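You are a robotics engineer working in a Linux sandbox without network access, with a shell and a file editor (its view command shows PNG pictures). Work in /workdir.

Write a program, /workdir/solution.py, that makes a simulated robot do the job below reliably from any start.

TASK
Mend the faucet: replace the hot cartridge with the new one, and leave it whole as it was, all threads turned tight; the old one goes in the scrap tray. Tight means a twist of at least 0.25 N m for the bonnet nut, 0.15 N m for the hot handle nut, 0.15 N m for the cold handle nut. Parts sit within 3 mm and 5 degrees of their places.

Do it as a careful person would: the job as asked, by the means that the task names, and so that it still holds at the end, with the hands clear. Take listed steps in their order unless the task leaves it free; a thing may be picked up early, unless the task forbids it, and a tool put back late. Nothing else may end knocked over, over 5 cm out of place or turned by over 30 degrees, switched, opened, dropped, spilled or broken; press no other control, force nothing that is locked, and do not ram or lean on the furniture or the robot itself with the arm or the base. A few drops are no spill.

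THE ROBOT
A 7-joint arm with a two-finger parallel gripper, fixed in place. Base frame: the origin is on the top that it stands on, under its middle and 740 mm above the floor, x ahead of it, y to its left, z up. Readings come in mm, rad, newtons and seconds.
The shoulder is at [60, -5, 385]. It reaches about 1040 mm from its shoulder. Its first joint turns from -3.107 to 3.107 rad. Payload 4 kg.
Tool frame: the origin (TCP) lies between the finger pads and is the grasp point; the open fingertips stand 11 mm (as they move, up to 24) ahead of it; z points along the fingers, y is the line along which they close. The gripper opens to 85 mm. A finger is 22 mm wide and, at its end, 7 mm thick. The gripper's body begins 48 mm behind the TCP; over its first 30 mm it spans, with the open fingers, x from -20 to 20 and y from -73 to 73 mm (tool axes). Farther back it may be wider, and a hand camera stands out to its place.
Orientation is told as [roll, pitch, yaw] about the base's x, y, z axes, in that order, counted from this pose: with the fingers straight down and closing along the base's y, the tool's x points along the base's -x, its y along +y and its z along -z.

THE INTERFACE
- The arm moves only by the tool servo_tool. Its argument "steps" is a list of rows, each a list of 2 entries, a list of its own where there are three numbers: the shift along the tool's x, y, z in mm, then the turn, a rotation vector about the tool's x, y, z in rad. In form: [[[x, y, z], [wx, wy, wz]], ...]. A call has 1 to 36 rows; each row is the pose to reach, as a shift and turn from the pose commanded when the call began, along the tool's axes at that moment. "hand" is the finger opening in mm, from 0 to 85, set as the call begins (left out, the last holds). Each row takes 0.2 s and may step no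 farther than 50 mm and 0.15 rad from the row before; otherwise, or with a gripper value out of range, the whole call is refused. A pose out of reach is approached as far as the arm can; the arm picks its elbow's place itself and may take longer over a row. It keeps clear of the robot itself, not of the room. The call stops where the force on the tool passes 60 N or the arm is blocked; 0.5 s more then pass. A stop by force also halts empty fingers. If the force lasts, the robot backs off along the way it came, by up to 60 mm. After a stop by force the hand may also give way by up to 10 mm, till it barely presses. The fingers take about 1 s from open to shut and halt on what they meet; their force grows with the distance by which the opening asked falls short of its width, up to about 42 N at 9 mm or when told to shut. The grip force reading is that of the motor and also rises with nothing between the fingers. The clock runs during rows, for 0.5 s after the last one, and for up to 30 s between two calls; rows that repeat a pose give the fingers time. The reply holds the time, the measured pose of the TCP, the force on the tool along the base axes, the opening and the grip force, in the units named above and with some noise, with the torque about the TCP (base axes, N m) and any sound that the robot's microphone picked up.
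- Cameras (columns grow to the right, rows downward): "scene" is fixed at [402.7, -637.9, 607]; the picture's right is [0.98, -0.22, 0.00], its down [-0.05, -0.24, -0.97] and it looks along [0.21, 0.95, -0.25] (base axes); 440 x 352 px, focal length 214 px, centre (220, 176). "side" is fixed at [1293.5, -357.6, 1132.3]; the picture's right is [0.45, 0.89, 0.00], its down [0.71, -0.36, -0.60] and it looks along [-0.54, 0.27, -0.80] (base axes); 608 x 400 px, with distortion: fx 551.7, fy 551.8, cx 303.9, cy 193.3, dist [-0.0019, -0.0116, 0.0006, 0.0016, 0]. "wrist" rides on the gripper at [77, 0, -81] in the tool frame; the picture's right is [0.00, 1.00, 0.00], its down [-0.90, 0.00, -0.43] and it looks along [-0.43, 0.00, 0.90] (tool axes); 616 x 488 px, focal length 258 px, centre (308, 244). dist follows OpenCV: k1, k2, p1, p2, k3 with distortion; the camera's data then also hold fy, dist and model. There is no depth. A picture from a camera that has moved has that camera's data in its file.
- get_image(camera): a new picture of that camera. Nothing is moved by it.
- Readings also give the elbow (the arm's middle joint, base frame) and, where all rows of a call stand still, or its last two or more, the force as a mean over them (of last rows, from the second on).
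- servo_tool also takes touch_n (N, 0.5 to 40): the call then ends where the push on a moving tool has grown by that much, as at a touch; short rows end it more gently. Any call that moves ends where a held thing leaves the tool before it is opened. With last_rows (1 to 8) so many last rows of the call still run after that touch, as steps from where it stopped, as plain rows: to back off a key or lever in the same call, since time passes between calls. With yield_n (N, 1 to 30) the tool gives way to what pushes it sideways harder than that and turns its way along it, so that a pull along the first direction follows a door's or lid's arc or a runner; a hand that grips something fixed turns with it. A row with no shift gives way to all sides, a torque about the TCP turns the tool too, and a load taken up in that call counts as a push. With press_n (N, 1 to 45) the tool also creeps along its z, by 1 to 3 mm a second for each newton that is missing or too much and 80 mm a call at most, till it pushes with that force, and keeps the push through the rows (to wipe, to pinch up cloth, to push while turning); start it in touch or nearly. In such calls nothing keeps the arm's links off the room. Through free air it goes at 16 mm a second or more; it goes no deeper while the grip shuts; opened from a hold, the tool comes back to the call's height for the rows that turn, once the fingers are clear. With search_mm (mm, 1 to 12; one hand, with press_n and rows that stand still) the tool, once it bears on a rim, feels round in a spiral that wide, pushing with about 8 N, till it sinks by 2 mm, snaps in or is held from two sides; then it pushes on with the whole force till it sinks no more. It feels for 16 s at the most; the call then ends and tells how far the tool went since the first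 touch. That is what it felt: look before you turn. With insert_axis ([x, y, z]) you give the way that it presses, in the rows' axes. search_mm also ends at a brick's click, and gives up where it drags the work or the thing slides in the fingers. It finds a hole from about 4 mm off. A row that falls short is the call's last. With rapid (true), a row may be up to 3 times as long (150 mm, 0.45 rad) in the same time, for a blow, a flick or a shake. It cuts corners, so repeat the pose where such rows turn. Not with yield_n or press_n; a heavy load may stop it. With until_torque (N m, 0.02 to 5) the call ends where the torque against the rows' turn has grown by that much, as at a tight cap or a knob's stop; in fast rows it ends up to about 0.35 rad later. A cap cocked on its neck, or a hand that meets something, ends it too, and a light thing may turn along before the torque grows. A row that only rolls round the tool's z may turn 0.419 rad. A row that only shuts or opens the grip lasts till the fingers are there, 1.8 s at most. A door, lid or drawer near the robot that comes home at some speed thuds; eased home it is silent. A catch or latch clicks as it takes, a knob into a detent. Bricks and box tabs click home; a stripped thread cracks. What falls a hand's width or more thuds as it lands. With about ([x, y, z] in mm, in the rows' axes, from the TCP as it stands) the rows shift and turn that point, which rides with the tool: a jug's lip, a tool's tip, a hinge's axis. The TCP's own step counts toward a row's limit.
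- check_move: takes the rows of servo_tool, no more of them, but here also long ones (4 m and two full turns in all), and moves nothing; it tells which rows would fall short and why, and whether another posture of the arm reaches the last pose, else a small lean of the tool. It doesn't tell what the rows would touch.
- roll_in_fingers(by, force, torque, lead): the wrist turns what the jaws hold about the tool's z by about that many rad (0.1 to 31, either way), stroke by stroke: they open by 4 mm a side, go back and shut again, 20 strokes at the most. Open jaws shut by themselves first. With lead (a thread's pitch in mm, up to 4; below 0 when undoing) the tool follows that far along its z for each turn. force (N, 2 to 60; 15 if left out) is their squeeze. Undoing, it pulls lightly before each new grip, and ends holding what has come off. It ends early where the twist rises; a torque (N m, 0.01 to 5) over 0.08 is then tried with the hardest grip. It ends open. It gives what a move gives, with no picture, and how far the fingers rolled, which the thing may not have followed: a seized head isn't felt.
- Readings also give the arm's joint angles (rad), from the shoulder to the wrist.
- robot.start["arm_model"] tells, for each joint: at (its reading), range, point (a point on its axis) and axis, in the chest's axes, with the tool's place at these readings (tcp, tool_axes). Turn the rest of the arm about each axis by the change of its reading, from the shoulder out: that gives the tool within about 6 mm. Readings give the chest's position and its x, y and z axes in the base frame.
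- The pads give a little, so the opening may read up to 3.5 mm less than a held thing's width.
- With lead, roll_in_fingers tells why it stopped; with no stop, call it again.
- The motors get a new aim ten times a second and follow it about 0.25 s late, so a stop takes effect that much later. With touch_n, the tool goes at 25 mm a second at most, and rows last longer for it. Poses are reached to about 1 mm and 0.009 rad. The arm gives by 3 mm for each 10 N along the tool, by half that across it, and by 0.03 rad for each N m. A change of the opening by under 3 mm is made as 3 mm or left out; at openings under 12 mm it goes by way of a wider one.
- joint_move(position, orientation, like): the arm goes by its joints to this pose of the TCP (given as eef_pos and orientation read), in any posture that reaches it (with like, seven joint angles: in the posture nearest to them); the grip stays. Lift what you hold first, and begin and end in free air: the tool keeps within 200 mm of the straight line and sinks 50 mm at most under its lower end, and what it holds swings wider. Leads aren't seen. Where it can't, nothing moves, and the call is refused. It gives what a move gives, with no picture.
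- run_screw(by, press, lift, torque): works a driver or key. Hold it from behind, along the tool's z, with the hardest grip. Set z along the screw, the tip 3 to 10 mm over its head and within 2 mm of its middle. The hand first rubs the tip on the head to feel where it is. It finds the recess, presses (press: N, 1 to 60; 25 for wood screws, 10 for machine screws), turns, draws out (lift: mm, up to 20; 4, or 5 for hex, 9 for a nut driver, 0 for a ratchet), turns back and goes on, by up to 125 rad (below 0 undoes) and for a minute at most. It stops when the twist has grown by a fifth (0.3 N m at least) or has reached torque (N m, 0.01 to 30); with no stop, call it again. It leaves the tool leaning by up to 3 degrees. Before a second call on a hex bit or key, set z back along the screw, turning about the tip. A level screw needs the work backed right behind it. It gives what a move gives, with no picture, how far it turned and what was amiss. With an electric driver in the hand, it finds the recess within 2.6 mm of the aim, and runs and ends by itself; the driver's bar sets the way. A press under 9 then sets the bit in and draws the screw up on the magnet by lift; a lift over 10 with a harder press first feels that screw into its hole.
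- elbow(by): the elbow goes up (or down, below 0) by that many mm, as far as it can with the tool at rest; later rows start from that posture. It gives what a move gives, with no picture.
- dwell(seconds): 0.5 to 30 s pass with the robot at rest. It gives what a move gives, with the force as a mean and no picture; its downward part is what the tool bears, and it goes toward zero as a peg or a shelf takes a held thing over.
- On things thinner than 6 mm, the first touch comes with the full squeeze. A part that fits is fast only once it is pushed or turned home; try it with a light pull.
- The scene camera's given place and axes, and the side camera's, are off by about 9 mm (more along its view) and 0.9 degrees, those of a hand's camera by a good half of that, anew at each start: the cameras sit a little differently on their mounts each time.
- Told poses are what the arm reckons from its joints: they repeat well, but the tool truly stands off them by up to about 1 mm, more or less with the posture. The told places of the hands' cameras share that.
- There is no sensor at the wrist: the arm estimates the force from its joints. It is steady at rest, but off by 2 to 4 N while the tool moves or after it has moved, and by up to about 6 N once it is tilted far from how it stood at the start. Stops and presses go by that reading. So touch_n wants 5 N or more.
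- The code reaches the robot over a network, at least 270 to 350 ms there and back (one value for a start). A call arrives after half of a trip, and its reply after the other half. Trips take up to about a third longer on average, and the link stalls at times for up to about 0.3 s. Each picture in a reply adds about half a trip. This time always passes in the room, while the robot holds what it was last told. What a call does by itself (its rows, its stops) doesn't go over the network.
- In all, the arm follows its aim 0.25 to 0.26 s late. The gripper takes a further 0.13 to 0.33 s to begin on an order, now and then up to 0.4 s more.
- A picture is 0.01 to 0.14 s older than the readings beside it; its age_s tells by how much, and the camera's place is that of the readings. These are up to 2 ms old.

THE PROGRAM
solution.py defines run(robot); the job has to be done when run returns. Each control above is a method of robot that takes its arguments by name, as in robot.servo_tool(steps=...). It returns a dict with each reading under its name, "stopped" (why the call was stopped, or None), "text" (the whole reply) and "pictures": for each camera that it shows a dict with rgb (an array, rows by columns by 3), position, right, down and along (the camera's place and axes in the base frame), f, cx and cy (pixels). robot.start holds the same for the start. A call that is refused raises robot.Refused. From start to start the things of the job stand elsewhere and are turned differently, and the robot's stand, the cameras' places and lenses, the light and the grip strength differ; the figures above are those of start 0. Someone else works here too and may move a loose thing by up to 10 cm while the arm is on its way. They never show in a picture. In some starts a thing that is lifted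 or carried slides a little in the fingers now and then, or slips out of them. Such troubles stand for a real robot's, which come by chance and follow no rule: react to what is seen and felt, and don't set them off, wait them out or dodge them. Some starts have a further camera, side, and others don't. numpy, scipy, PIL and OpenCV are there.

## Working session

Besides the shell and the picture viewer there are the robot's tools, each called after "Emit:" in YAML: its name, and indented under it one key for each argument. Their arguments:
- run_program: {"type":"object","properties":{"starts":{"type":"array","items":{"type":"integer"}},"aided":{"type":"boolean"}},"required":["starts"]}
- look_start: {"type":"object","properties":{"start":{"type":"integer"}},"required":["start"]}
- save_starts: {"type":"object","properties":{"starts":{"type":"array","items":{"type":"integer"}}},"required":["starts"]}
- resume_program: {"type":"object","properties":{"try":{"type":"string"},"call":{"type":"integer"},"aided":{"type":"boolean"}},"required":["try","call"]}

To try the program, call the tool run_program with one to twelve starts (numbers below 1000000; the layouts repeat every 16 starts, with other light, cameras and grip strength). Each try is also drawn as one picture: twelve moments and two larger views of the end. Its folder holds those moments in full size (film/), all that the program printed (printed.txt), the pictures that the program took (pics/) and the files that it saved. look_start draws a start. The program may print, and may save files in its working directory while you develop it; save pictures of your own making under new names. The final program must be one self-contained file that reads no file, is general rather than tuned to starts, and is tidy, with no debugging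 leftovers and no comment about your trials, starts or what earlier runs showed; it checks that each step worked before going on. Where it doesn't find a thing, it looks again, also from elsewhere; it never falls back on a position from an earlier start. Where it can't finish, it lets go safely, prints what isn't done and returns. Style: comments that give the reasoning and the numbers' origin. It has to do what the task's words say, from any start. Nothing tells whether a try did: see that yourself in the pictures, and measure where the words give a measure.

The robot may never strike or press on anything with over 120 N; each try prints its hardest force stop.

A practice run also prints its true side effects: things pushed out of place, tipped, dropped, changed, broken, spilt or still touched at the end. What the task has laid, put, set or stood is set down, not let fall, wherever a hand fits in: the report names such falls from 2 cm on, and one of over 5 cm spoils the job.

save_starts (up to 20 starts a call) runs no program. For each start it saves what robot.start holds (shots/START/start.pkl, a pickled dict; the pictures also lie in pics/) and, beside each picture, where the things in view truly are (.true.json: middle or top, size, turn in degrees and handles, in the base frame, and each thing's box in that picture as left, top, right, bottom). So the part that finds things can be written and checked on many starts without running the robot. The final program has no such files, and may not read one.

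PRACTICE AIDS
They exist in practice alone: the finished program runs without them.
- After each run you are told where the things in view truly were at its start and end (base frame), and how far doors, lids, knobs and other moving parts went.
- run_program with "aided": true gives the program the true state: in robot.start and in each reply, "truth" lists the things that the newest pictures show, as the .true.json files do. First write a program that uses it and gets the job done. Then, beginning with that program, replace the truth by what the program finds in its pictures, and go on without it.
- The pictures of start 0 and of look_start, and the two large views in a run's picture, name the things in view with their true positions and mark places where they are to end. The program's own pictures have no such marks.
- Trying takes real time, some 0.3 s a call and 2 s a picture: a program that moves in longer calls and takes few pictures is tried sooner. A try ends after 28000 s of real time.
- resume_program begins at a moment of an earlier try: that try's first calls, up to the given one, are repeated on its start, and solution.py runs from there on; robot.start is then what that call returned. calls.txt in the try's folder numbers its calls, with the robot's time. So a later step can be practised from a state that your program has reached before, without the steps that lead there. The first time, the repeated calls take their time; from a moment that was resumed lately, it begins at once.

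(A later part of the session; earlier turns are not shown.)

```bash
cd /workdir; cat src/d_vision.py
```

```text
# ------------------------------------------------------------------------------------------ vision

class View:
    """One wrist picture. The camera's told place is corrected by the error of its mount."""

    def __init__(self, picture, tool, opening, mount_error):
        self.rgb = picture["rgb"].astype(np.float32)
        self.tool, self.opening = tool, opening
        axes = np.column_stack([picture[name] for name in ("right", "down", "along")])
        self.told = Pose(np.array(picture["position"], float), Rotation.from_matrix(axes).as_matrix())
        self.camera = self.told @ mount_error
        self.blurs = {}
        self.focal = picture["f"]
        self.centre = vec(picture["cx"], picture["cy"]) - 0.5

    def project(self, points, camera=None):
        local = (camera or self.camera).into(points)
        return self.centre + self.focal * local[..., :2] / np.maximum(local[..., 2:], 1e-3)

    def sample(self, image, points):
        """The image where it shows these points; NaN beyond its border."""
        pixels = self.project(points).astype(np.float32)
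        if not pixels.size:
            return np.zeros(pixels.shape[:-1] + image.shape[2:])
        flat = pixels.reshape(-1, pixels.shape[-2], 2)
        values = cv2.remap(np.float32(image), flat, None, cv2.INTER_LINEAR, borderValue=(np.nan,) * 4)
        return values.reshape(pixels.shape[:-1] + image.shape[2:])

    def blot(self, image, bodies):
        """The image with NaN where it shows these convex bodies, each given by its points."""
        image = np.array(image, np.float32)
        for points in bodies:
            pixels = self.project(points[self.camera.into(points)[:, 2] > 3])
            if len(pixels):
                cv2.fillConvexPoly(image, cv2.convexHull(pixels.round().astype(np.int32)), np.nan)
        return image

    @cached_property
    def clear(self):
        """1 where the picture shows the room, NaN where the hand may hide it."""
        boxes = hand_boxes(self.opening)[:-3]
        return self.blot(np.ones(self.rgb.shape[:2]), [self.tool.out(list(product(*box))) for box in boxes])

    def share(self, amount):
        """A colour difference as a share of the brightness, so that shade does not change it."""
        return amount / (self.rgb.sum(axis=2) + 30)

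    @cached_property
    def red(self):
        """About 0.45 on red paint, 0 on white, metal and wood, whose green lies midway from red to blue."""
        r, g, b = np.moveaxis(self.rgb, 2, 0)
        return np.maximum(self.share(r - g - abs(g - b)), 0)

    @cached_property
    def blue(self):
        return np.maximum(self.share(self.rgb[..., 2] - self.rgb[..., 0]), 0)

    @cached_property
    def warmth(self):
        """Red over blue, scaled so that the wood, which fills most of a picture, has 1 under any cast."""
        smooth = cv2.GaussianBlur(self.rgb, (0, 0), 0.7) + 12
        warmth = np.log(smooth[..., 0] / smooth[..., 2]) * self.clear
        return warmth / max(np.nanpercentile(warmth, 65), 0.2)

    @cached_property
    def light(self):
        """Brightness, scaled so that the wood has 1."""
        light = self.rgb.mean(axis=2)
        return light / np.median(light[self.warmth > 0.8])

    @cached_property
    def grey(self):
        return ramp(self.warmth, 0.8, 0.55)

    @cached_property
    def white(self):
        return self.grey * ramp(self.light, 0.65, 0.95)

    @cached_property
    def black(self):
        return self.grey * ramp(self.light, 0.95, 0.65)

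    @cached_property
    def flush(self):
        """Red over green, scaled so that the wood has 1."""
        smooth = cv2.GaussianBlur(self.rgb, (0, 0), 0.7) + 12
        flush = np.log(smooth[..., 0] / smooth[..., 1]) * self.clear
        return flush / max(np.median(flush[self.warmth > 0.8]), 0.08)

    @cached_property
    def scarlet(self):
        return ramp(self.flush, 1.6, 2.4)

    @cached_property
    def brass(self):
        return ramp(self.warmth, 1.45, 1.85) * ramp(self.red, 0.3, 0.2)

    @cached_property
    def green(self):
        return ramp(self.flush, 0.6, 0.3) * ramp(self.warmth, 0.4, 0.6)

    @cached_property
    def edges(self):
        """Each pixel's edge as a vector at twice its angle, so that light to dark equals dark to light.

        Its length is a half at a change of 4 % a pixel, which is well over the wood's grain, and 1 at most.
        """
        logs = np.log(cv2.GaussianBlur(self.rgb, (0, 0), 0.8) + 15)
        dx, dy = (cv2.Sobel(logs, -1, *order) / 8 for order in ((1, 0), (0, 1)))
        doubled = np.dstack([(dx * dx - dy * dy).mean(axis=2), (2 * dx * dy).mean(axis=2)])
        size = np.linalg.norm(doubled, axis=2, keepdims=True) + 1e-12
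        return doubled / (size + 0.04 * np.sqrt(size))

    def blurred_edges(self, pixels):
        if pixels not in self.blurs:
            edges = cv2.GaussianBlur(self.edges, (0, 0), pixels) if pixels else self.edges
            self.blurs[pixels] = edges * self.clear[..., None]
        return self.blurs[pixels]

    @cached_property
    def clutter(self):
        """Strong edges, less most of those that all run one way, as a shadow's border does."""
        size = np.linalg.norm(self.edges, axis=2, keepdims=True) + 1e-9
        strong = ramp(size, 0.4, 0.7)
        aligned = np.linalg.norm(cv2.GaussianBlur(self.edges / size * strong, (0, 0), 5), axis=2)
        share = aligned / (cv2.GaussianBlur(strong, (0, 0), 5) + 1e-6)
        return strong[..., 0] * (1 - 0.7 * share ** 2) * self.clear


def ramp(values, zero, one):
    return np.clip((values - zero) / (one - zero), 0, 1)


def level_grid(centre, half, step):
    """Points on a level square round the centre, as rows by columns by 3."""
    offsets = np.arange(-half, half + step / 2, step)
    return centre + np.stack([*np.meshgrid(offsets, offsets), np.zeros((len(offsets),) * 2)], axis=-1)


def peaks(scores, spacing, floor, count):
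    """Indices of the highest local maxima above the floor, best first."""
    found = np.argwhere((scores == ndimage.maximum_filter(scores, spacing)) & (scores > floor))
    return [tuple(index) for index in sorted(found, key=lambda index: -scores[tuple(index)])[:count]]


def find_discs(view, colour, near, within):
    """Centres of the coloured index discs, taken to be level with the point near, best first."""
    grid = level_grid(near, within + 14, 1.0)
    patch = np.nan_to_num(view.sample(colour, grid))
    distance = np.linalg.norm(level_grid(np.zeros(3), 14, 1.0), axis=2)
    inside, outside = distance < DISC_RADIUS, (distance > DISC_RADIUS + 2) & (distance < 14)
    scores = cv2.filter2D(patch, -1, inside / inside.sum() - 2 * outside / outside.sum())
    centres = [fit_disc(view, colour, grid[index]) for index in peaks(scores, 15, 0.05, 4)]
    return [centre for centre in centres if centre is not None and np.linalg.norm(centre - near) < within]


def fit_disc(view, colour, centre):
    """The centre of the circle where the colour ends, or None if that is no circle of the right size."""
    spokes, radii = ring(1.0, 36), np.arange(5.5, 12, 0.1)
    for _ in range(3):
        profiles = np.nan_to_num(view.sample(colour, centre + spokes[:, None] * radii[:, None]))
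        ends = radii[ndimage.gaussian_filter1d(profiles, 5, axis=1, order=1).argmin(axis=1)]
        design = np.column_stack([spokes[:, :2], np.ones(len(spokes))])
        fit = optimize.least_squares(lambda x: design @ x - ends, [0, 0, DISC_RADIUS], loss="cauchy", f_scale=0.3)
        centre = centre + vec(*fit.x[:2], 0)
    is_round = np.median(abs(fit.fun)) < 0.4
    return centre if is_round and abs(fit.x[2] - DISC_RADIUS) < 1.1 else None


def spot_faucet(view):
    """Frames of the faucet that this picture allows: a red and a blue disc, the valves' distance apart."""
    below = vec(*view.camera.p[:2], DISC_HEIGHT)
    hots, colds = (find_discs(view, colour, below, 550) for colour in (view.red, view.blue))
    return [upright(hot * [1, 1, 0], np.arctan2(*(cold - hot)[1::-1])) for hot in hots for cold in colds
            if abs(np.linalg.norm(cold - hot) - VALVE_SPACING) < 14]


def calibrate(sightings, faucet):
    """Fits the camera's mount and the faucet's frame to sightings of the discs: (view, disc, pixel).

    Returns both, and the median miss in pixels. The mount is told to be off by about 5 mm and 0.01 rad.
    """
    def unpack(x):
        return Pose(x[:3] * 5, rot(x[3:6] * 0.01)), upright(vec(x[6], x[7], 0), x[8])

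    def misses(x):
        error, frame = unpack(x)
        seen = [view.project(frame.out(disc), view.told @ error) - pixel for view, disc, pixel in sightings]
        return np.r_[np.ravel(seen), 0.4 * x[:6]]

    fit = optimize.least_squares(misses, np.r_[np.zeros(6), faucet.p[:2], faucet.yaw], loss="soft_l1")
    return *unpack(fit.x), np.median(abs(fit.fun[:-6]))


def spread(points, places):
    """The points of a thing at each of its possible places, given as rows of x, y and yaw."""
    x, y, yaw = places.T[:, :, None]
    cos, sin = np.cos(yaw), np.sin(yaw)
    return np.stack([x + cos * points[:, 0] - sin * points[:, 1], y + sin * points[:, 0] + cos * points[:, 1],
                     np.broadcast_to(points[:, 2], (len(places), len(points)))], axis=-1)


def climb(score, start, steps, rounds=4, count=5):
    """The best parameters near the start, on ever finer grids, and their score."""
    offsets = np.array(list(product(*[np.linspace(-step, step, count) for step in steps])))
    for scale in 0.5 ** np.arange(rounds):
        scores = score(start + offsets * scale)
        start = start + offsets[scores.argmax()] * scale
    return start, scores.max()


def fit_patch(views, colour, frame, border, xs, ys, yaws):
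    """Finds a thing of one colour by its border: points on it, and the ways outward from them.

    The grids are in the frame. The score is the colour's mean step across the border in the picture
    that shows it best, so a border half out of sight scores a half at most.
    """
    def steps(places, width):
        sides = [frame.out(spread(border[0] + side * width * border[1], places)) for side in (-1, 1)]
        seen = [[view.sample(getattr(view, colour), points) for points in sides] for view in views]
        return np.array([np.nan_to_num(inner - outer).mean(axis=1) for inner, outer in seen])

    places, spacing = np.array(list(product(xs, ys, yaws))), [grid[1] - grid[0] for grid in (xs, ys, yaws)]
    start = places[np.concatenate([steps(part, spacing[0]).sum(axis=0) for part in np.array_split(places, 20)]).argmax()]
    best, _ = climb(lambda near: sum(steps(near, width).sum(axis=0) for width in (2, 5, 10)), start, spacing)
    return frame @ upright([*best[:2], 0], best[2]), steps(best[None], 6).max()


def polygon_border(corners, count):
    """Points along the lines from corner to corner, and the ways to their right within the polygon's plane."""
    corners = np.array(corners, float)
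    normal = unit(np.cross(corners[1] - corners[0], corners[2] - corners[1]))
    shares = np.linspace(0.08, 0.92, count)[:, None]
    lines = list(zip(corners, corners[1:]))
    return (np.vstack([a + shares * (b - a) for a, b in lines]),
            np.repeat([unit(np.cross(b - a, normal)) for a, b in lines], count, axis=0))


def find_tray(views, near, within):
    (x, y), z = TRAY_HALF - 2, TRAY_RIM - 6
    border = polygon_border([(x, y, z), (-x, y, z), (-x, -y, z), (x, -y, z), (x, y, z)], 6)
    grid = np.arange(-within, within + 1, 16.0)
    tray, score = fit_patch(views, "black", upright(near), border, grid, grid, np.arange(0, np.pi, np.pi / 12))
    return tray, score


def find_leaflet(views, faucet):
    """The leaflet leans behind the faucet and faces it; its lower edge and the foot of its sides are sought."""
    foot, rise = vec(LEAFLET_HALF, 0, 0), 0.5 * LEAFLET_TOP
    border = polygon_border([rise - foot, -foot, foot, rise + foot], 9)
    leaflet, score = fit_patch(views, "white", faucet, border, np.arange(-400, 601, 16.0), np.arange(60, 420, 16.0),
                               np.arange(-0.6, 0.61, 0.08))
    return leaflet, score


def find_table_edge(views, faucet):
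    """How far the table reaches in front of the faucet: the one line there that all pictures agree on."""
    xs, ys = np.arange(-200, 500, 5.0), np.arange(-75, -400, -1.0)
    grid = faucet.out(np.stack([*np.meshgrid(xs, ys), np.zeros((len(ys), len(xs)))], axis=-1))
    strips = np.array([view.sample(view.light * view.clear, grid) for view in views])
    slopes = np.nan_to_num(np.clip(strips[:, :-6] - strips[:, 6:], -0.15, 0.15)).sum(axis=(0, 2))
    return ys[3 + abs(slopes).argmax()]


def outline(part, eye, spacing):
    """The edges of a part that an eye in its frame sees: points, and the piece of line that each stands for."""
    points, lines = [], []
    for frame, profile in part.pieces:
        x, y, z = frame.into(eye)
        rims = profile[profile[:, 0] > 3] if frame.axis[2] > 0.5 else []
        own = [ring(radius, int(TURN * radius / spacing) + 4, height) for radius, height in rims]
        ways = [np.cross(UP, rim) * TURN / len(rim) for rim in own]
        for (r0, z0), (r1, z1) in zip(profile, profile[1:]):
            # A cone's flank is seen edge on where its normal is square to the line of sight.
            cosine = (r0 + (r1 - r0) * (z - z0) / (z1 - z0)) / (np.hypot(x, y) + 1e-9) if z1 > z0 else 1
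            count = int(np.hypot(r1 - r0, z1 - z0) / spacing) + 1
            flanks = np.arctan2(y, x) + vec(-1, 1) * np.arccos(cosine) if abs(cosine) < 1 else []
            for angle in [*flanks, *np.linspace(0, TURN, part.flutes * (z1 > z0 + 5), endpoint=False)]:
                a, b = (vec(r * np.cos(angle), r * np.sin(angle), h) for r, h in ((r0, z0), (r1, z1)))
                own.append(a + np.outer(np.arange(0.5, count), b - a) / count)
                ways.append(np.tile((b - a) / count, (count, 1)))
        points += [frame.out(piece) for piece in own]
        lines += [piece @ frame.R.T for piece in ways]
    points, lines = np.vstack(points), np.vstack(lines)
    seen = in_sight(part, points, eye)
    return points[seen], lines[seen]


def in_sight(part, points, eye):
    ways = unit(eye - points)[:, None] * vec(1.5, 3, 5, 8, 12, 17, 24, 33, 45)[:, None]
    return ~part.contains(points[:, None] + ways).any(axis=1)


def unhidden(points, eye, solids):
    seen = np.ones(len(points), bool)
    for solid in solids:
        way = points[:, None] + (eye - points)[:, None] * np.linspace(0.15, 0.9, 16)[:, None] ** 2
        seen &= solid.distance(way).min(axis=1) > 0
    return seen


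class Sketch:
    """What one picture would show of a part at a place, for scoring small motions of the part.

    A motion is a row of six: a shift, and a turn about the part's middle.
    """

    def __init__(self, view, part, place, solids=(), spacing=2.0):
        self.view, self.pivot = view, place.out(part.middle)
        eye = place.into(view.camera.p)
        points, lines = outline(part, eye, spacing)
        drawn = view.project(place.out(points + lines)) - view.project(place.out(points))
        self.scale = view.focal / max(view.camera.into(self.pivot)[2], 1)
        self.whole = np.linalg.norm(drawn, axis=1).sum() / self.scale
        seen = unhidden(place.out(points), view.camera.p, solids)
        self.points, drawn = place.out(points[seen]), drawn[seen]
        self.lengths = np.linalg.norm(drawn, axis=1) / self.scale
        doubled = 2 * np.arctan2(drawn[:, 1], drawn[:, 0])
        self.normals = -np.column_stack([np.cos(doubled), np.sin(doubled)])
        rings = [(colour, ring(radius, 12, height)) for colour, radius, height in part.paints]
        rings = [(colour, place.out(dots[in_sight(part, dots, eye)])) for colour, dots in rings]
        self.paints = [(getattr(view, colour), dots[unhidden(dots, view.camera.p, solids)]) for colour, dots in rings]

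    def sample(self, image, points, motions):
        turns = Rotation.from_rotvec(motions[:, 3:]).as_matrix()
        moved = (points - self.pivot) @ turns.transpose(0, 2, 1) + (self.pivot + motions[:, :3])[:, None]
        return self.view.sample(image, moved)

    def edge_hits(self, motions, blur):
        image = self.view.blurred_edges(min(round(blur * self.scale), 6))
        return (self.sample(image, self.points, motions) * self.normals).sum(axis=2)

    def score(self, motions, blur):
        """Evidence for the part, in mm of matched outline.

        What is in the picture but does not match counts against it. A dot of colour weighs as much as 2 mm.
        """
        score = np.nan_to_num(self.edge_hits(motions, blur) - 0.15 / (1 + blur)) @ self.lengths
        for image, dots in self.paints:
            score += 2 * np.nan_to_num(self.sample(image, dots, motions) - 0.35).sum(axis=1)
        return score

    def tally(self):
        """The length of outline that is matched, that is in the picture, and that there is."""
        hits = self.edge_hits(np.zeros((1, 6)), 0)[0]
        shown = np.isfinite(hits)
        return hits[shown] @ self.lengths[shown], self.lengths[shown].sum(), self.whole


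Fit = namedtuple("Fit", "place score agreement shown")
NO_FIT = Fit(None, 0.0, 0.0, 0.0)


def freedoms(shifts=(), turns=()):
    return np.array([np.r_[shift, 0, 0, 0] for shift in shifts] + [np.r_[0, 0, 0, turn] for turn in turns])


def refine(views, part, place, free, solids=()):
    """Moves the place within the freedoms, rows of motions that span the search, to fit the pictures."""
    for blur, share in ((2, 1), (1, 0.4), (0, 0.15)):
        sketches = [Sketch(view, part, place, solids) for view in views]
        best, score = climb(lambda mix: sum(sketch.score(mix @ free, blur) for sketch in sketches),
                            np.zeros(len(free)), np.full(len(free), share), 3, 5 if len(free) < 5 else 3)
        motion, pivot = best @ free, sketches[0].pivot
        place = Pose(pivot + motion[:3] + rot(motion[3:]) @ (place.p - pivot), rot(motion[3:]) @ place.R)
    matched, shown, whole = np.sum([Sketch(view, part, place, solids).tally() for view in views], axis=0)
    return Fit(place, score, matched / max(shown, 1), shown / whole)


def shows_underside(views, handle):
    """The handle's hole is 8.5 wide on top, and chamfered to about 10 below."""
    spokes, radii, widths = ring(1.0, 36), np.arange(2, 7.5, 0.1), []
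    for view in views:
        profiles = view.sample(view.light * view.clear, handle.out(spokes[:, None] * radii[:, None] + HANDLE.height * UP))
        off_face = abs(profiles - profiles[:, -8:].mean(axis=1, keepdims=True))
        ends = np.where(off_face > 0.45 * np.median(off_face[:, :8]), radii, 0).max(axis=1)
        widths += [np.percentile(ends[:18] + ends[18:], 75)] if ends.all() else []
    return bool(widths) and np.median(widths) > 9.25


def odd_spots(views, grid, top, size, solids):
    """Where on a top the pictures show clutter of this size that no solid accounts for: (strength, spot)."""
    level = top.top
    bodies = [np.maximum(solid.points(4), [-np.inf, -np.inf, level]) for solid in solids if solid.top > level + 1]
    seen = np.array([view.sample(view.blot(view.clutter, bodies), grid + (level + size) * UP) for view in views])
    blur = (3 + size / 2) / np.linalg.norm(grid[0, 1] - grid[0, 0])
    amount, weight = (ndimage.gaussian_filter(layers.sum(axis=0), blur) for layers in (np.nan_to_num(seen), 1.0 * np.isfinite(seen)))
    density = amount / (weight + 0.5) * (top.distance(grid + level * UP) < 1)
    return [(density[index], grid[index] + (level + size) * UP) for index in peaks(density, 11, 0.02, 12)]


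def views_of(views, point, solids):
    """The three nearest pictures that show the room round the point."""
    probes = point + ring(12, 6)
    showing = [view for view in views
               if (np.isfinite(view.sample(view.clear, probes)) & unhidden(probes, view.camera.p, solids)).any()]
    return sorted(showing, key=lambda view: np.linalg.norm(view.camera.p - point))[:3]


def scan(views, part, spot, top, solids):
    """The three likeliest places of the part on a top, within about its own size of the spot."""
    shifts, thickness = level_grid(np.zeros(3), 12 + 3 * (part.size // 5), 3.0).reshape(-1, 3), min(part.radius, part.height / 2)
    room = np.min([solid.distance(spot + shifts + thickness * UP) for solid in solids], axis=0)
    shifts = shifts[(top.distance(spot + shifts) < 1) & (room > 2)]
    options = []
    for attitude in part.attitudes if len(shifts) and views else []:
        # The outline changes little over so short a way, so one sketch serves for all the shifts.
        place = part.resting(attitude, spot)
        scores = sum(Sketch(view, part, place, spacing=4).score(freedoms(shifts), 1.5) for view in views)
        options.append((scores.max(), place.shifted(shifts[scores.argmax()])))
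    return [place for _, place in sorted(options, key=lambda option: -option[0])[:3]]
```

```bash
cd /workdir; sed -n 1,430p src/e_job.py
```

```text
# ---------------------------------------------------------------------------------------- planning

# What the hand keeps from other things: where there is room, where there is enough, and at the least.
ROOMY, ENOUGH, TIGHT = 15.0, 5.0, 2.0
# Above this height of the TCP the hand clears everything on the table, the leaflet (265) included.
HIGH = 340.0
LEANS = (0, 0.15, -0.15, 0.3, -0.3, 0.45, -0.45, 0.65, 0.9)
# Near the table the camera limits the lean to about -0.6 and the wrist to about 1.1. So a part is turned
# by a quarter at a time: taken at one of these leans and set down a quarter turn on.
TURNING = [(lean, 0, 0, True) for lean in (-0.55, -0.45, 1.02)]

# A way to take a part: the tool's pose, the grip, the room left to the hand, the attitude in which to set
# the part down, and whether that brings it nearer to being held upright and squarely.
Plan = namedtuple("Plan", "pose grip room rest direct")


def facing(point, roll, pitch=0.0):
    """Tool axes over a point; with roll 0 the camera is on the side away from the base."""
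    return tool_axes(bearing(point) + roll - np.pi, pitch)


def hand_at(point, roll=0.0, pitch=0.0):
    return pulled_into_reach(Pose(np.array(point, float), facing(point, roll, pitch)))


def hand_over(point, height):
    """A pose that shows the point between the fingertips and the picture's top."""
    def off_centre(pose):
        x, _, z = pose.into(point) - CAMERA
        return abs(np.arctan2(-x, z) - 0.25)

    return min((hand_at(vec(*point[:2], height), 0, pitch) for pitch in np.arange(-0.3, 0.71, 0.1)), key=off_centre)


class Bench:
    """Where the things are, and what room they leave."""

    def __init__(self, faucet):
        self.faucet = faucet
        self.tray = self.leaflet = self.table_edge = None
        self.bad_spots = []
        self.seats = {part: faucet.raised(part.seat) for part in COVERS + (OLD, NEW)}
        self.places = {part: self.seats[part] for part in COVERS + (OLD,)}

    def on_valve(self, place):
        return np.linalg.norm((place.p - self.faucet.p)[:2]) < 15 and place.p[2] > 50

    def in_tray(self, part):
        x, y, z = abs(self.tray.into(self.places[part].out(part.points))).max(axis=0)
        return x < TRAY_HALF[0] and y < TRAY_HALF[1] and z < part.height + TRAY_RIM

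    def solids(self, without=None):
        return ([ROBOT_STAND] + faucet_solids(self.faucet)
                + (leaflet_solids(self.leaflet) if self.leaflet else [])
                + (tray_solids(self.tray) if self.tray else [])
                + [solid for part, place in self.places.items() if part is not without for solid in part.solids(place)])

    def tops(self):
        return [TABLE, tray_floor(self.tray), deck_board(self.faucet)]

    def suspects(self, views, part):
        """Points where the pictures show something unknown, the most striking first."""
        xs, ys = np.arange(-420, 720, 3.0), np.arange(self.table_edge + 12, 420, 3.0)
        grid = self.faucet.out(np.stack([*np.meshgrid(xs, ys), np.zeros((len(ys), len(xs)))], axis=-1))
        solids = self.solids(without=part) + [tray_floor(self.tray)]
        found = [spot for top in self.tops() for spot in odd_spots(views, grid, top, min(part.size, 22), solids)]
        return [point for _, point in sorted(found, key=lambda spot: -spot[0]) if np.linalg.norm(point) < 1000]

    def identify(self, views, part, guesses):
        """The best fit that starts from one of these places. On the valve it may rise, elsewhere slide."""
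        def free(place):
            yaw = [0.15 * UP] if part.spoke or not on_end(place) else []
            return freedoms([5 * UP] if self.on_valve(place) else 3 * np.eye(3)[:2], yaw)

        fits = [refine(views, part, guess, free(guess), self.solids(without=part)) for guess in guesses]
        return max(fits, key=lambda fit: fit.score, default=NO_FIT)

    def refit(self, views, part):
        """The best fit within 20 mm of the part's noted place."""
        place, shifts = self.places[part], level_grid(np.zeros(3), 20, 2.0).reshape(-1, 3)
        best = shifts[sum(Sketch(view, part, place).score(freedoms(shifts), 1) for view in views).argmax()]
        return self.identify(views, part, [place, place.shifted(best)])

    def neighbours(self, part):
        """The loose parts within a hand's half width of this one, nearest first."""
        middle = self.places[part].out(part.middle)
        gaps = {other: np.linalg.norm(place.out(other.middle) - middle) - other.radius - part.radius
                for other, place in self.places.items() if other is not part and not self.on_valve(place)}
        return sorted((other for other in gaps if gaps[other] < 55), key=gaps.get)

    def loosen(self, views, part, fit):
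        """A part that leans on something fits clearly better once it is free to tilt and rise."""
        turns = 0.2 * fit.place.R.T[:2 + bool(part.spoke)]
        loose = refine(views, part, fit.place, freedoms(4 * np.eye(3), turns), self.solids(without=part))
        sunk = fit.place.out(part.points)[:, 2].min() - loose.place.out(part.points)[:, 2].min()
        return loose if loose.score > 1.15 * fit.score and sunk < 3 else fit

    def fit_at(self, views, part, point):
        """The best fit of the part at rest on whatever lies under the point."""
        top = max((top for top in self.tops() if top.top < point[2] and top.distance(vec(*point[:2], top.top)) < 1),
                  key=lambda top: top.top)
        solids = self.solids(without=part)
        views = views_of(views, point, solids)
        return self.identify(views, part, scan(views, part, vec(*point[:2], top.top), top, solids))

    def fit_on_valve(self, views, part):
        """It may have dropped back over the stem, unless what it would hide there shows better than it does."""
        seat = self.seats[part]
        views = views_of(views, seat.out(part.height * UP), [])
        standing = [attitude for attitude in part.attitudes if attitude[2, 2] > 0.9] if views else []
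        fit = self.identify(views, part, [Pose(seat.p + rise * UP, R) for rise in (2, 12) for R in standing[::2]])
        if fit.place and part not in COVERS:
            fit = self.loosen(views, part, fit)
        hidden = [(other, place) for other, place in self.places.items()
                  if other is not part and fit.place and part.contains(fit.place.into(place.out(other.middle)))]
        return fit if all(self.identify(views, other, [place]).score < fit.score for other, place in hidden) else NO_FIT

    def keeps_off_shelf(self, pose):
        """The arm's links reach up to 95 mm from the line between its joints."""
        return wall_shelf(self.faucet).distance(np.linspace(elbow_of(pose), wrist_of(pose), 4)).min() > 110

    def route(self, start, goal, points, roll):
        """Rows up, across and down, as low as the things on the way allow."""
        solids = self.solids() + [TABLE]
        for height in np.arange(min(start.p[2], goal.p[2]), HIGH + 120, 20):
            a, b = (pulled_into_reach(pose.raised(max(height - pose.p[2], 0))) for pose in (start, goal))
            across = [a] + sweep(a, b, 22, roll)
            if clearance(solids, across, points) >= 10 and all(map(self.keeps_off_shelf, across[1:])):
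                return straight(start, a, 20) + across + straight(b, goal, 20)
        raise Mishap("there is no free way for the hand")

    def vantage(self, point, roll, distance):
        """A pose that shows the point just beyond the fingertips, from this far or as near as there is room."""
        solids = self.solids() + [TABLE]
        for farther, pitch in product(np.arange(0, 250, 30), (0, 0.3)):
            R = facing(point, roll, pitch)
            pose = pulled_into_reach(Pose(point - R @ (CAMERA + (distance + farther) * vec(-0.3, 0, 0.95)), R))
            if clearance(solids, [pose], hand_points(85)) > 25:
                return pose if self.keeps_off_shelf(pose.raised(40)) else None
        return None

    def room_for(self, pose, grip):
        """What the open hand keeps from other things on its way to the pose."""
        if not in_reach(pose) or not self.keeps_off_shelf(pose.raised(100)):
            return -np.inf
        hover = pose.backed(grip.way_in)
        way = [pose, pose.backed(grip.way_in / 2), hover, hover.raised(30), hover.raised(70)]
        return min(clearance(self.solids(without=grip.part), way, hand_points(grip.opening)), ROOMY)

    def plan(self, part, place, lean, aside=0.0, higher=0.0, turning=False, spare=12):
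        """The best yaw for a grip of this kind, or None. The fingers close level and square to the part's axis."""
        tilt = place.tilt
        quarters = int(tilt > 2) if turning else round(tilt / (TURN / 4))
        if part.spoke:
            # Upright it is held between its spokes; otherwise by their ends, which leaning pads can reach.
            first, count = place.yaw + (tilt < STANDING) * TURN / 8, 4
        else:
            # A short part that lies can also be moved by its two faces.
            sides = 4 if part.height < 30 and abs(place.axis[2]) < 0.1 and not turning else 2
            first, count = (place.yaw, 24) if on_end(place) else (np.arctan2(*place.axis[1::-1]), sides)
        plans = []
        for yaw in first + np.arange(count) * TURN / count:
            R = tool_axes(yaw, lean)
            sideways = unit((R[:, 0] * (0.5 - lean) if on_end(place) else place.axis) * [1, 1, 0])
            # The handle cannot lie on its side; set on edge a little past upright, it tips onto its underside.
            turn = rot(swing(place.axis, (UP, unit(sideways + 0.25 * UP * bool(part.spoke)), -UP)[quarters]))
            pose, grip = grip_on(part, place, R, aside, higher, turn[2])
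            grip = grip._replace(spare=spare)
            hand, body = pose.out(hand_points(round(grip.width))), place.out(part.points)
            if all((hand @ up).min() > (body @ up).min() for up in (UP, turn[2])):
                direct = turning or (tilt < STANDING and not (lean or aside or higher))
                plans.append(Plan(pose, grip, self.room_for(pose, grip), turn @ place.R, direct))
        return max(plans, key=lambda plan: plan.room - lean_and_roll(plan.pose)[1] ** 2, default=None)

    def strongest_plan(self, part, place):
        """The grip that leans the wrist nearest to the base, where its own weight loads the shoulder least."""
        grips = [grip_on(part, place, facing(place.p, roll, lean), higher=8)
                 for lean, roll in product(np.arange(0, 0.91, 0.05), np.arange(-0.6, 0.61, 0.15))]
        plans = (Plan(pose, grip, self.room_for(pose, grip), place.R, False)
                 for pose, grip in sorted(grips, key=lambda option: stretch(wrist_of(option[0]))))
        return next((plan for plan in plans if plan.room >= ENOUGH), None)

    def plans(self, part, place):
        """Ways to take the part that leave the hand some room: direct ones, then ever more awkward ones."""
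        # Stretched out to 690 the arm lifts only 13 N, and a cartridge's seals may hold with more.
        if part not in COVERS and self.on_valve(place) and stretch(place.p) > 520:
            yield from filter(None, [self.strongest_plan(part, place)])
            return
        standing = place.tilt < STANDING
        kinds = [] if standing else list(TURNING)
        asides, highers = (0,) if part.spoke else (0, 6, -6), (0, 10) if standing and part.height > 50 else (0,)
        kinds += sorted(product(LEANS, asides, highers), key=lambda kind: abs(kind[0]) + abs(kind[1]) / 25 + kind[2] / 30)
        for spare, least in ((12, ENOUGH), (5, TIGHT)):
            plans = (self.plan(part, place, *kind, spare=spare) for kind in kinds)
            yield from (plan for plan in plans if plan and plan.room >= least)

    def openness(self, part, points):
        """How far these points are from other things, from the table's edge and from the limits of easy reach."""
        level, solids = points * [1, 1, 0], self.solids(without=part)
        return np.min([solid.distance(level + height * UP) for solid in solids for height in (5, 45)]
                      + [self.faucet.into(level)[:, 1] - self.table_edge, stretch(level) - 240, 730 - stretch(level)], axis=0)

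    def ways_to_rake(self, part, place):
        """For a part that cannot be gripped: poses of the shut fingers, their stroke, and how far the part goes.

        From behind they push it. From on top they can only roll it, half as far as they go themselves.
        """
        solids, body, waist = self.solids(without=part), place.out(part.points), place.out(part.waist * UP)
        options = [((waist - (((waist - body) @ way).max() + 14) * way) * [1, 1, 0] + (body[:, 2].min() + 4) * UP,
                    (gain + 4) * way, gain * way) for way in ring(1, 12) for gain in (20, 40)]
        for side, behind in product(() if on_end(place) else (1, -1), part.radius * vec(0.9, 0.5, 0)):
            way = side * unit(np.cross(place.axis, UP))
            options.append((waist - behind * way + 0.8 * part.radius * UP, (2 * behind + 14) * way, (behind + 7) * way))
        gains = self.openness(part, waist + np.array([gain for *_, gain in options])) - self.openness(part, waist[None])
        touching = min(clearance(solids, [place], part.points), 0) - 1
        for tips, stroke, gain in (options[index] for index in np.argsort(-gains) if gains[index] > 3):
            if clearance(solids, straight(place, place.shifted(gain), 5), part.points) < touching:
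                continue
            for lean, roll in product((0, 0.35, 0.7), vec(0, 1, -1, 2, -2, 3, -3, 4, -4) * TURN / 12):
                R = facing(tips, roll, lean)
                pose = Pose(tips + R @ [PAD_HALF * bool(lean), 0, -tip_lead(0)], R)
                rows = [pose.raised(90), pose.raised(40), pose, pose.shifted(stroke), pose.shifted(stroke).backed(30)]
                if (all(map(in_reach, rows[1:])) and self.keeps_off_shelf(rows[0])
                        and clearance(solids, rows, hand_points(0)) > TIGHT):
                    yield pose, stroke, gain
                    break

    def stances(self, grip, place):
        """Tool poses with the held part at the place, at any yaw that will do, best first: (pose, room)."""
        # The handle goes back as it was, spoke for spoke, unless the wrist cannot turn that far.
        count, weight = (4, 6) if grip.part.spoke and self.on_valve(place) else (24, 1)
        options = []
        for spin in wrap(np.arange(count) * TURN / count):
            pose = leaned_into_reach(place.spun(spin, place.out(grip.part.middle)) @ grip.held.inverse())
            room = self.room_for(pose, grip)
            options.append((weight * abs(spin) + lean_and_roll(pose)[1] ** 2 - room, pose, room))
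        return [option[1:] for option in sorted(options, key=lambda option: option[0])]

    def free_spots(self, part, near):
        """Places on the table, best first: near the point, with room all round, and well off the edge."""
        grid = np.array(list(product(np.arange(-400, 601, 15), np.arange(self.table_edge + 52, 320, 15), [0.0])))
        spots = self.faucet.out(grid)
        solids = self.solids(without=part) + [tray_floor(self.tray)]
        # The hand needs room over the new cartridge while all the rest stands about.
        solids += [post(self.places[NEW], 0, 0, 50, 0, 80)] if part is not NEW and NEW in self.places else []
        room = np.min([solid.distance(spots + height * UP) for solid in solids for height in (5, 50)], axis=0)
        reach = stretch(spots)
        cost = (np.linalg.norm((spots - near)[:, :2], axis=1) + 3 * np.maximum(70 - room, 0)
                + 1.5 * np.maximum(self.table_edge + 110 - grid[:, 1], 0))
        for bad in self.bad_spots:
            cost += 400 * (np.linalg.norm((spots - bad)[:, :2], axis=1) < 40)
        usable = (room > 45) & (reach > REACH[0] + 15) & (reach < REACH[1] - 40)
        return spots[usable][np.argsort(cost[usable])]

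    def parkings(self, grip, rest, near):
        """Tool poses that rest the held part on the table; first those from where it can be taken directly."""
        def handy(place):
            if grip.part.spoke and not on_end(place):
                place = upright(place.p * [1, 1, 0])
            kinds = [(0,)] if place.tilt < STANDING else TURNING
            return any(plan and plan.room >= 8 for plan in (self.plan(grip.part, place, *kind) for kind in kinds))

        second_best = []
        for spot in self.free_spots(grip.part, near):
            poses = [pose for pose, room in self.stances(grip, grip.part.resting(rest, spot)) if room >= 10]
            # Unless it ends upright, the way that it points decides whether it can be turned further.
            for pose in poses[:1] if rest[2, 2] > 0.9 else poses:
                if handy(pose @ grip.held):
                    yield pose
                else:
                    second_best.append(pose)
        yield from second_best

    def tray_stances(self, grip, rest):
        """Tool poses that rest the held part in the tray, from its middle outward."""
        spots = np.array(list(product((0, -20, 20, -40, 40), (0, -13, 13, -26, 26), [TRAY_FLOOR])))
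        for spot in spots[np.argsort(np.linalg.norm(spots, axis=1))]:
            pose, room = self.stances(grip, grip.part.resting(rest, self.tray.out(spot)))[0]
            if room >= 8 and clearance(self.solids(without=grip.part), [pose], grip.body) >= 8:
                yield pose

    def way_out(self, start, grip):
        """Rows that lift the held part by 60 mm, first sideways where something overhangs it."""
        start, solids, options = start.raised(3), self.solids(), []
        for shift in np.vstack([np.zeros(3)] + [ring(distance, 12) for distance in (10, 25, 45)]):
            aside = start.shifted(shift)
            rows = straight(start, aside, 5) + straight(aside, pulled_into_reach(aside.raised(60)), 10)
            room = min(clearance(solids, rows, hand_points(round(grip.width))), clearance(solids, rows, grip.body) + 4, 8)
            above = min(clearance(solids, rows[-6:] + [rows[-1].raised(50)], grip.body), 8)
            options.append((room + above - 0.03 * np.linalg.norm(shift), rows))
        return [start] + max(options, key=lambda option: option[0])[1]


# --------------------------------------------------------------------------------------------- job

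# Both threads take four turns. A stroke of the wrist goes from this roll to its opposite.
THREAD_TURNS, STROKE_ROLL = 4, 2.2
# The share of its outline that a part's edges must match.
MATCH = 0.25
# The score that earns a close look, and the score there for each mm of a part's size: half of that in shadow.
HINT, EVIDENCE = 30.0, 5.0
# A held part may slide down unnoticed, by up to about the length of the pads; this much is kept free under it.
SLIDE = 35.0


class Job:
    def __init__(self, robot):
        self.arm = Arm(robot)
        self.mount_error = upright([0, 0, 0])
        # The part that is being dealt with, the grip on it, and the attitude in which to set it down.
        self.bench = self.part = self.grip = self.rest = None

    # -- looking

    def route(self, goal):
        points = hand_points(round(self.arm.opening))
        if self.grip:
            points = np.vstack([points, self.grip.body, self.grip.body - (SLIDE - 10) * self.arm.aim.R[2]])
        return self.bench.route(self.arm.aim, goal, points, self.arm.roll)

    def travel(self, goal):
        for _ in range(2):
            if self.arm.contorted:
                self.arm.unfold(self.bench.faucet.out([VALVE_SPACING / 2, 0, 0]))
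            self.arm.glide(self.route(goal))
            # Only with the fingers down does the work need the whole of the wrist's roll.
            if not self.arm.contorted or goal.axis[2] > -0.95:
                break

    def manages(self, pose, grip=None):
        """Whether the arm could go to the pose and back out. With the fingers down, its model is enough to tell."""
        if pose.axis[2] < -0.98:
            return True
        with suppress(Mishap):
            stops = [pulled_into_reach(pose.raised(SLIDE + 5)), pose.raised(-4), pulled_into_reach(pose.backed(grip.way_in if grip else 30))]
            return self.arm.can_follow(self.route(stops[0]) + straight(*stops[:2], 15) + straight(*stops[1:], 15))
        return False

    def look(self):
        return View(self.arm.picture(), self.arm.pose, self.arm.opening, self.mount_error)

    def look_from(self, pose):
        if self.bench:
            self.travel(pose)
        else:
            self.arm.glide(sweep(self.arm.aim, pose, 35, self.arm.roll))
        return self.look()

    def look_round(self, point, distance):
        rolls = vec(1.4, 0, -1.4) * (1 if self.arm.roll > 0 else -1)
        poses = [self.bench.vantage(point, roll, distance) for roll in rolls]
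        return [self.look_from(pose) for pose in poses if pose]

    def find_faucet(self):
        """Looks from the start, then from ahead of the base, in a widening round."""
        def lookouts():
            yield self.look()
            for angle, roll in ((0, 0), (0, -1.3), (0, 1.3), (-0.5, 0), (0.5, 0), (1, 0), (-1, 0)):
                yield self.look_from(hand_at(vec(60 + 400 * np.cos(angle), 400 * np.sin(angle), HIGH + 20), roll, 0.3))

        for view in lookouts():
            for guess in spot_faucet(view):
                overviews = self.measure_faucet(guess)
                if overviews:
                    return overviews
        raise Failure("the faucet was not found")

    def measure_faucet(self, guess):
        """Calibrates on the index discs, from high up along the deck and then from all round the hot one."""
        sightings = []

        def sight(pose):
            view = self.look_from(pose)
            for disc, colour in ((HOT_DISC, view.red), (COLD_DISC, view.blue)):
                for centre in find_discs(view, colour, guess.out(disc), 40)[:1]:
                    sightings.append((view, disc, view.project(centre)))
            return view

        overviews = [sight(hand_over(guess.out([x, 0, 0]), HIGH)) for x in (340, 120, -80)]
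        if len(sightings) < 3:
            return None
        self.mount_error, guess, _ = calibrate(sightings, guess)
        close_ups = [sight(hand_at(guess.out([0, 0, height]), roll)) for roll, height in
                     ((-1, 290), (-1.4, 240), (-2.1, 180), (-1.05, 180), (0, 180), (1.05, 180), (2.1, 180), (1.4, 240))]
        self.mount_error, faucet, miss = calibrate(sightings, guess)
        if miss > 1.5 or len(sightings) < 8:
            return None
        for view in overviews + close_ups:
            view.camera = view.told @ self.mount_error
        self.bench, self.arm.shelf = Bench(faucet), wall_shelf(faucet)
        # The handle turns freely on the stem, so the way that its spokes point has to be noted.
        guesses = [self.bench.seats[HANDLE].spun(yaw, faucet.p) for yaw in np.arange(-0.6, 0.7, 0.4)]
        fit = max((refine(close_ups[1:], HANDLE, guess, freedoms([UP], [0.2 * UP]), NUT.solids(self.bench.seats[NUT]))
                   for guess in guesses), key=lambda fit: fit.score)
        self.bench.seats[HANDLE] = self.bench.places[HANDLE] = upright(guesses[0].p, fit.place.yaw)
        return overviews

    def survey(self, views):
        bench = self.bench
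        leaflet, score = find_leaflet(views, bench.faucet)
        bench.leaflet = leaflet if score > 0.3 else None
        bench.table_edge = find_table_edge(views, bench.faucet)
        self.find_tray(views, bench.faucet.out([150, 50, 0]), 450)
        if not self.find_in(views, NEW, []):
            self.search(NEW, bench.faucet.out([250, 0, 0]))

    def find_tray(self, views, near, within):
        lookouts = [self.bench.faucet.out([x, y, 0]) for x in (450, 150, -200) for y in (0, 200)]
        while True:
            tray, score = find_tray(views, near, within)
            if score > 0.5:
                self.bench.tray = tray
                return
            if not lookouts:
                raise Failure("the scrap tray was not found")
            near, within = lookouts.pop(0), 250
            views = [self.look_from(hand_over(near, HIGH))]

    def examine(self, part, guess):
        """Looks closely at a place from three sides, and notes the part's place if it is there."""
        bench, middle = self.bench, guess.out(part.middle)
        bench.places[part] = guess
        views = self.look_round(middle, 175)
        del bench.places[part]
        fit = bench.fit_on_valve(views, part) if bench.on_valve(guess) else bench.fit_at(views, part, middle)
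        if fit.score < HINT:
            return False
        fit = bench.loosen(views, part, fit)
```

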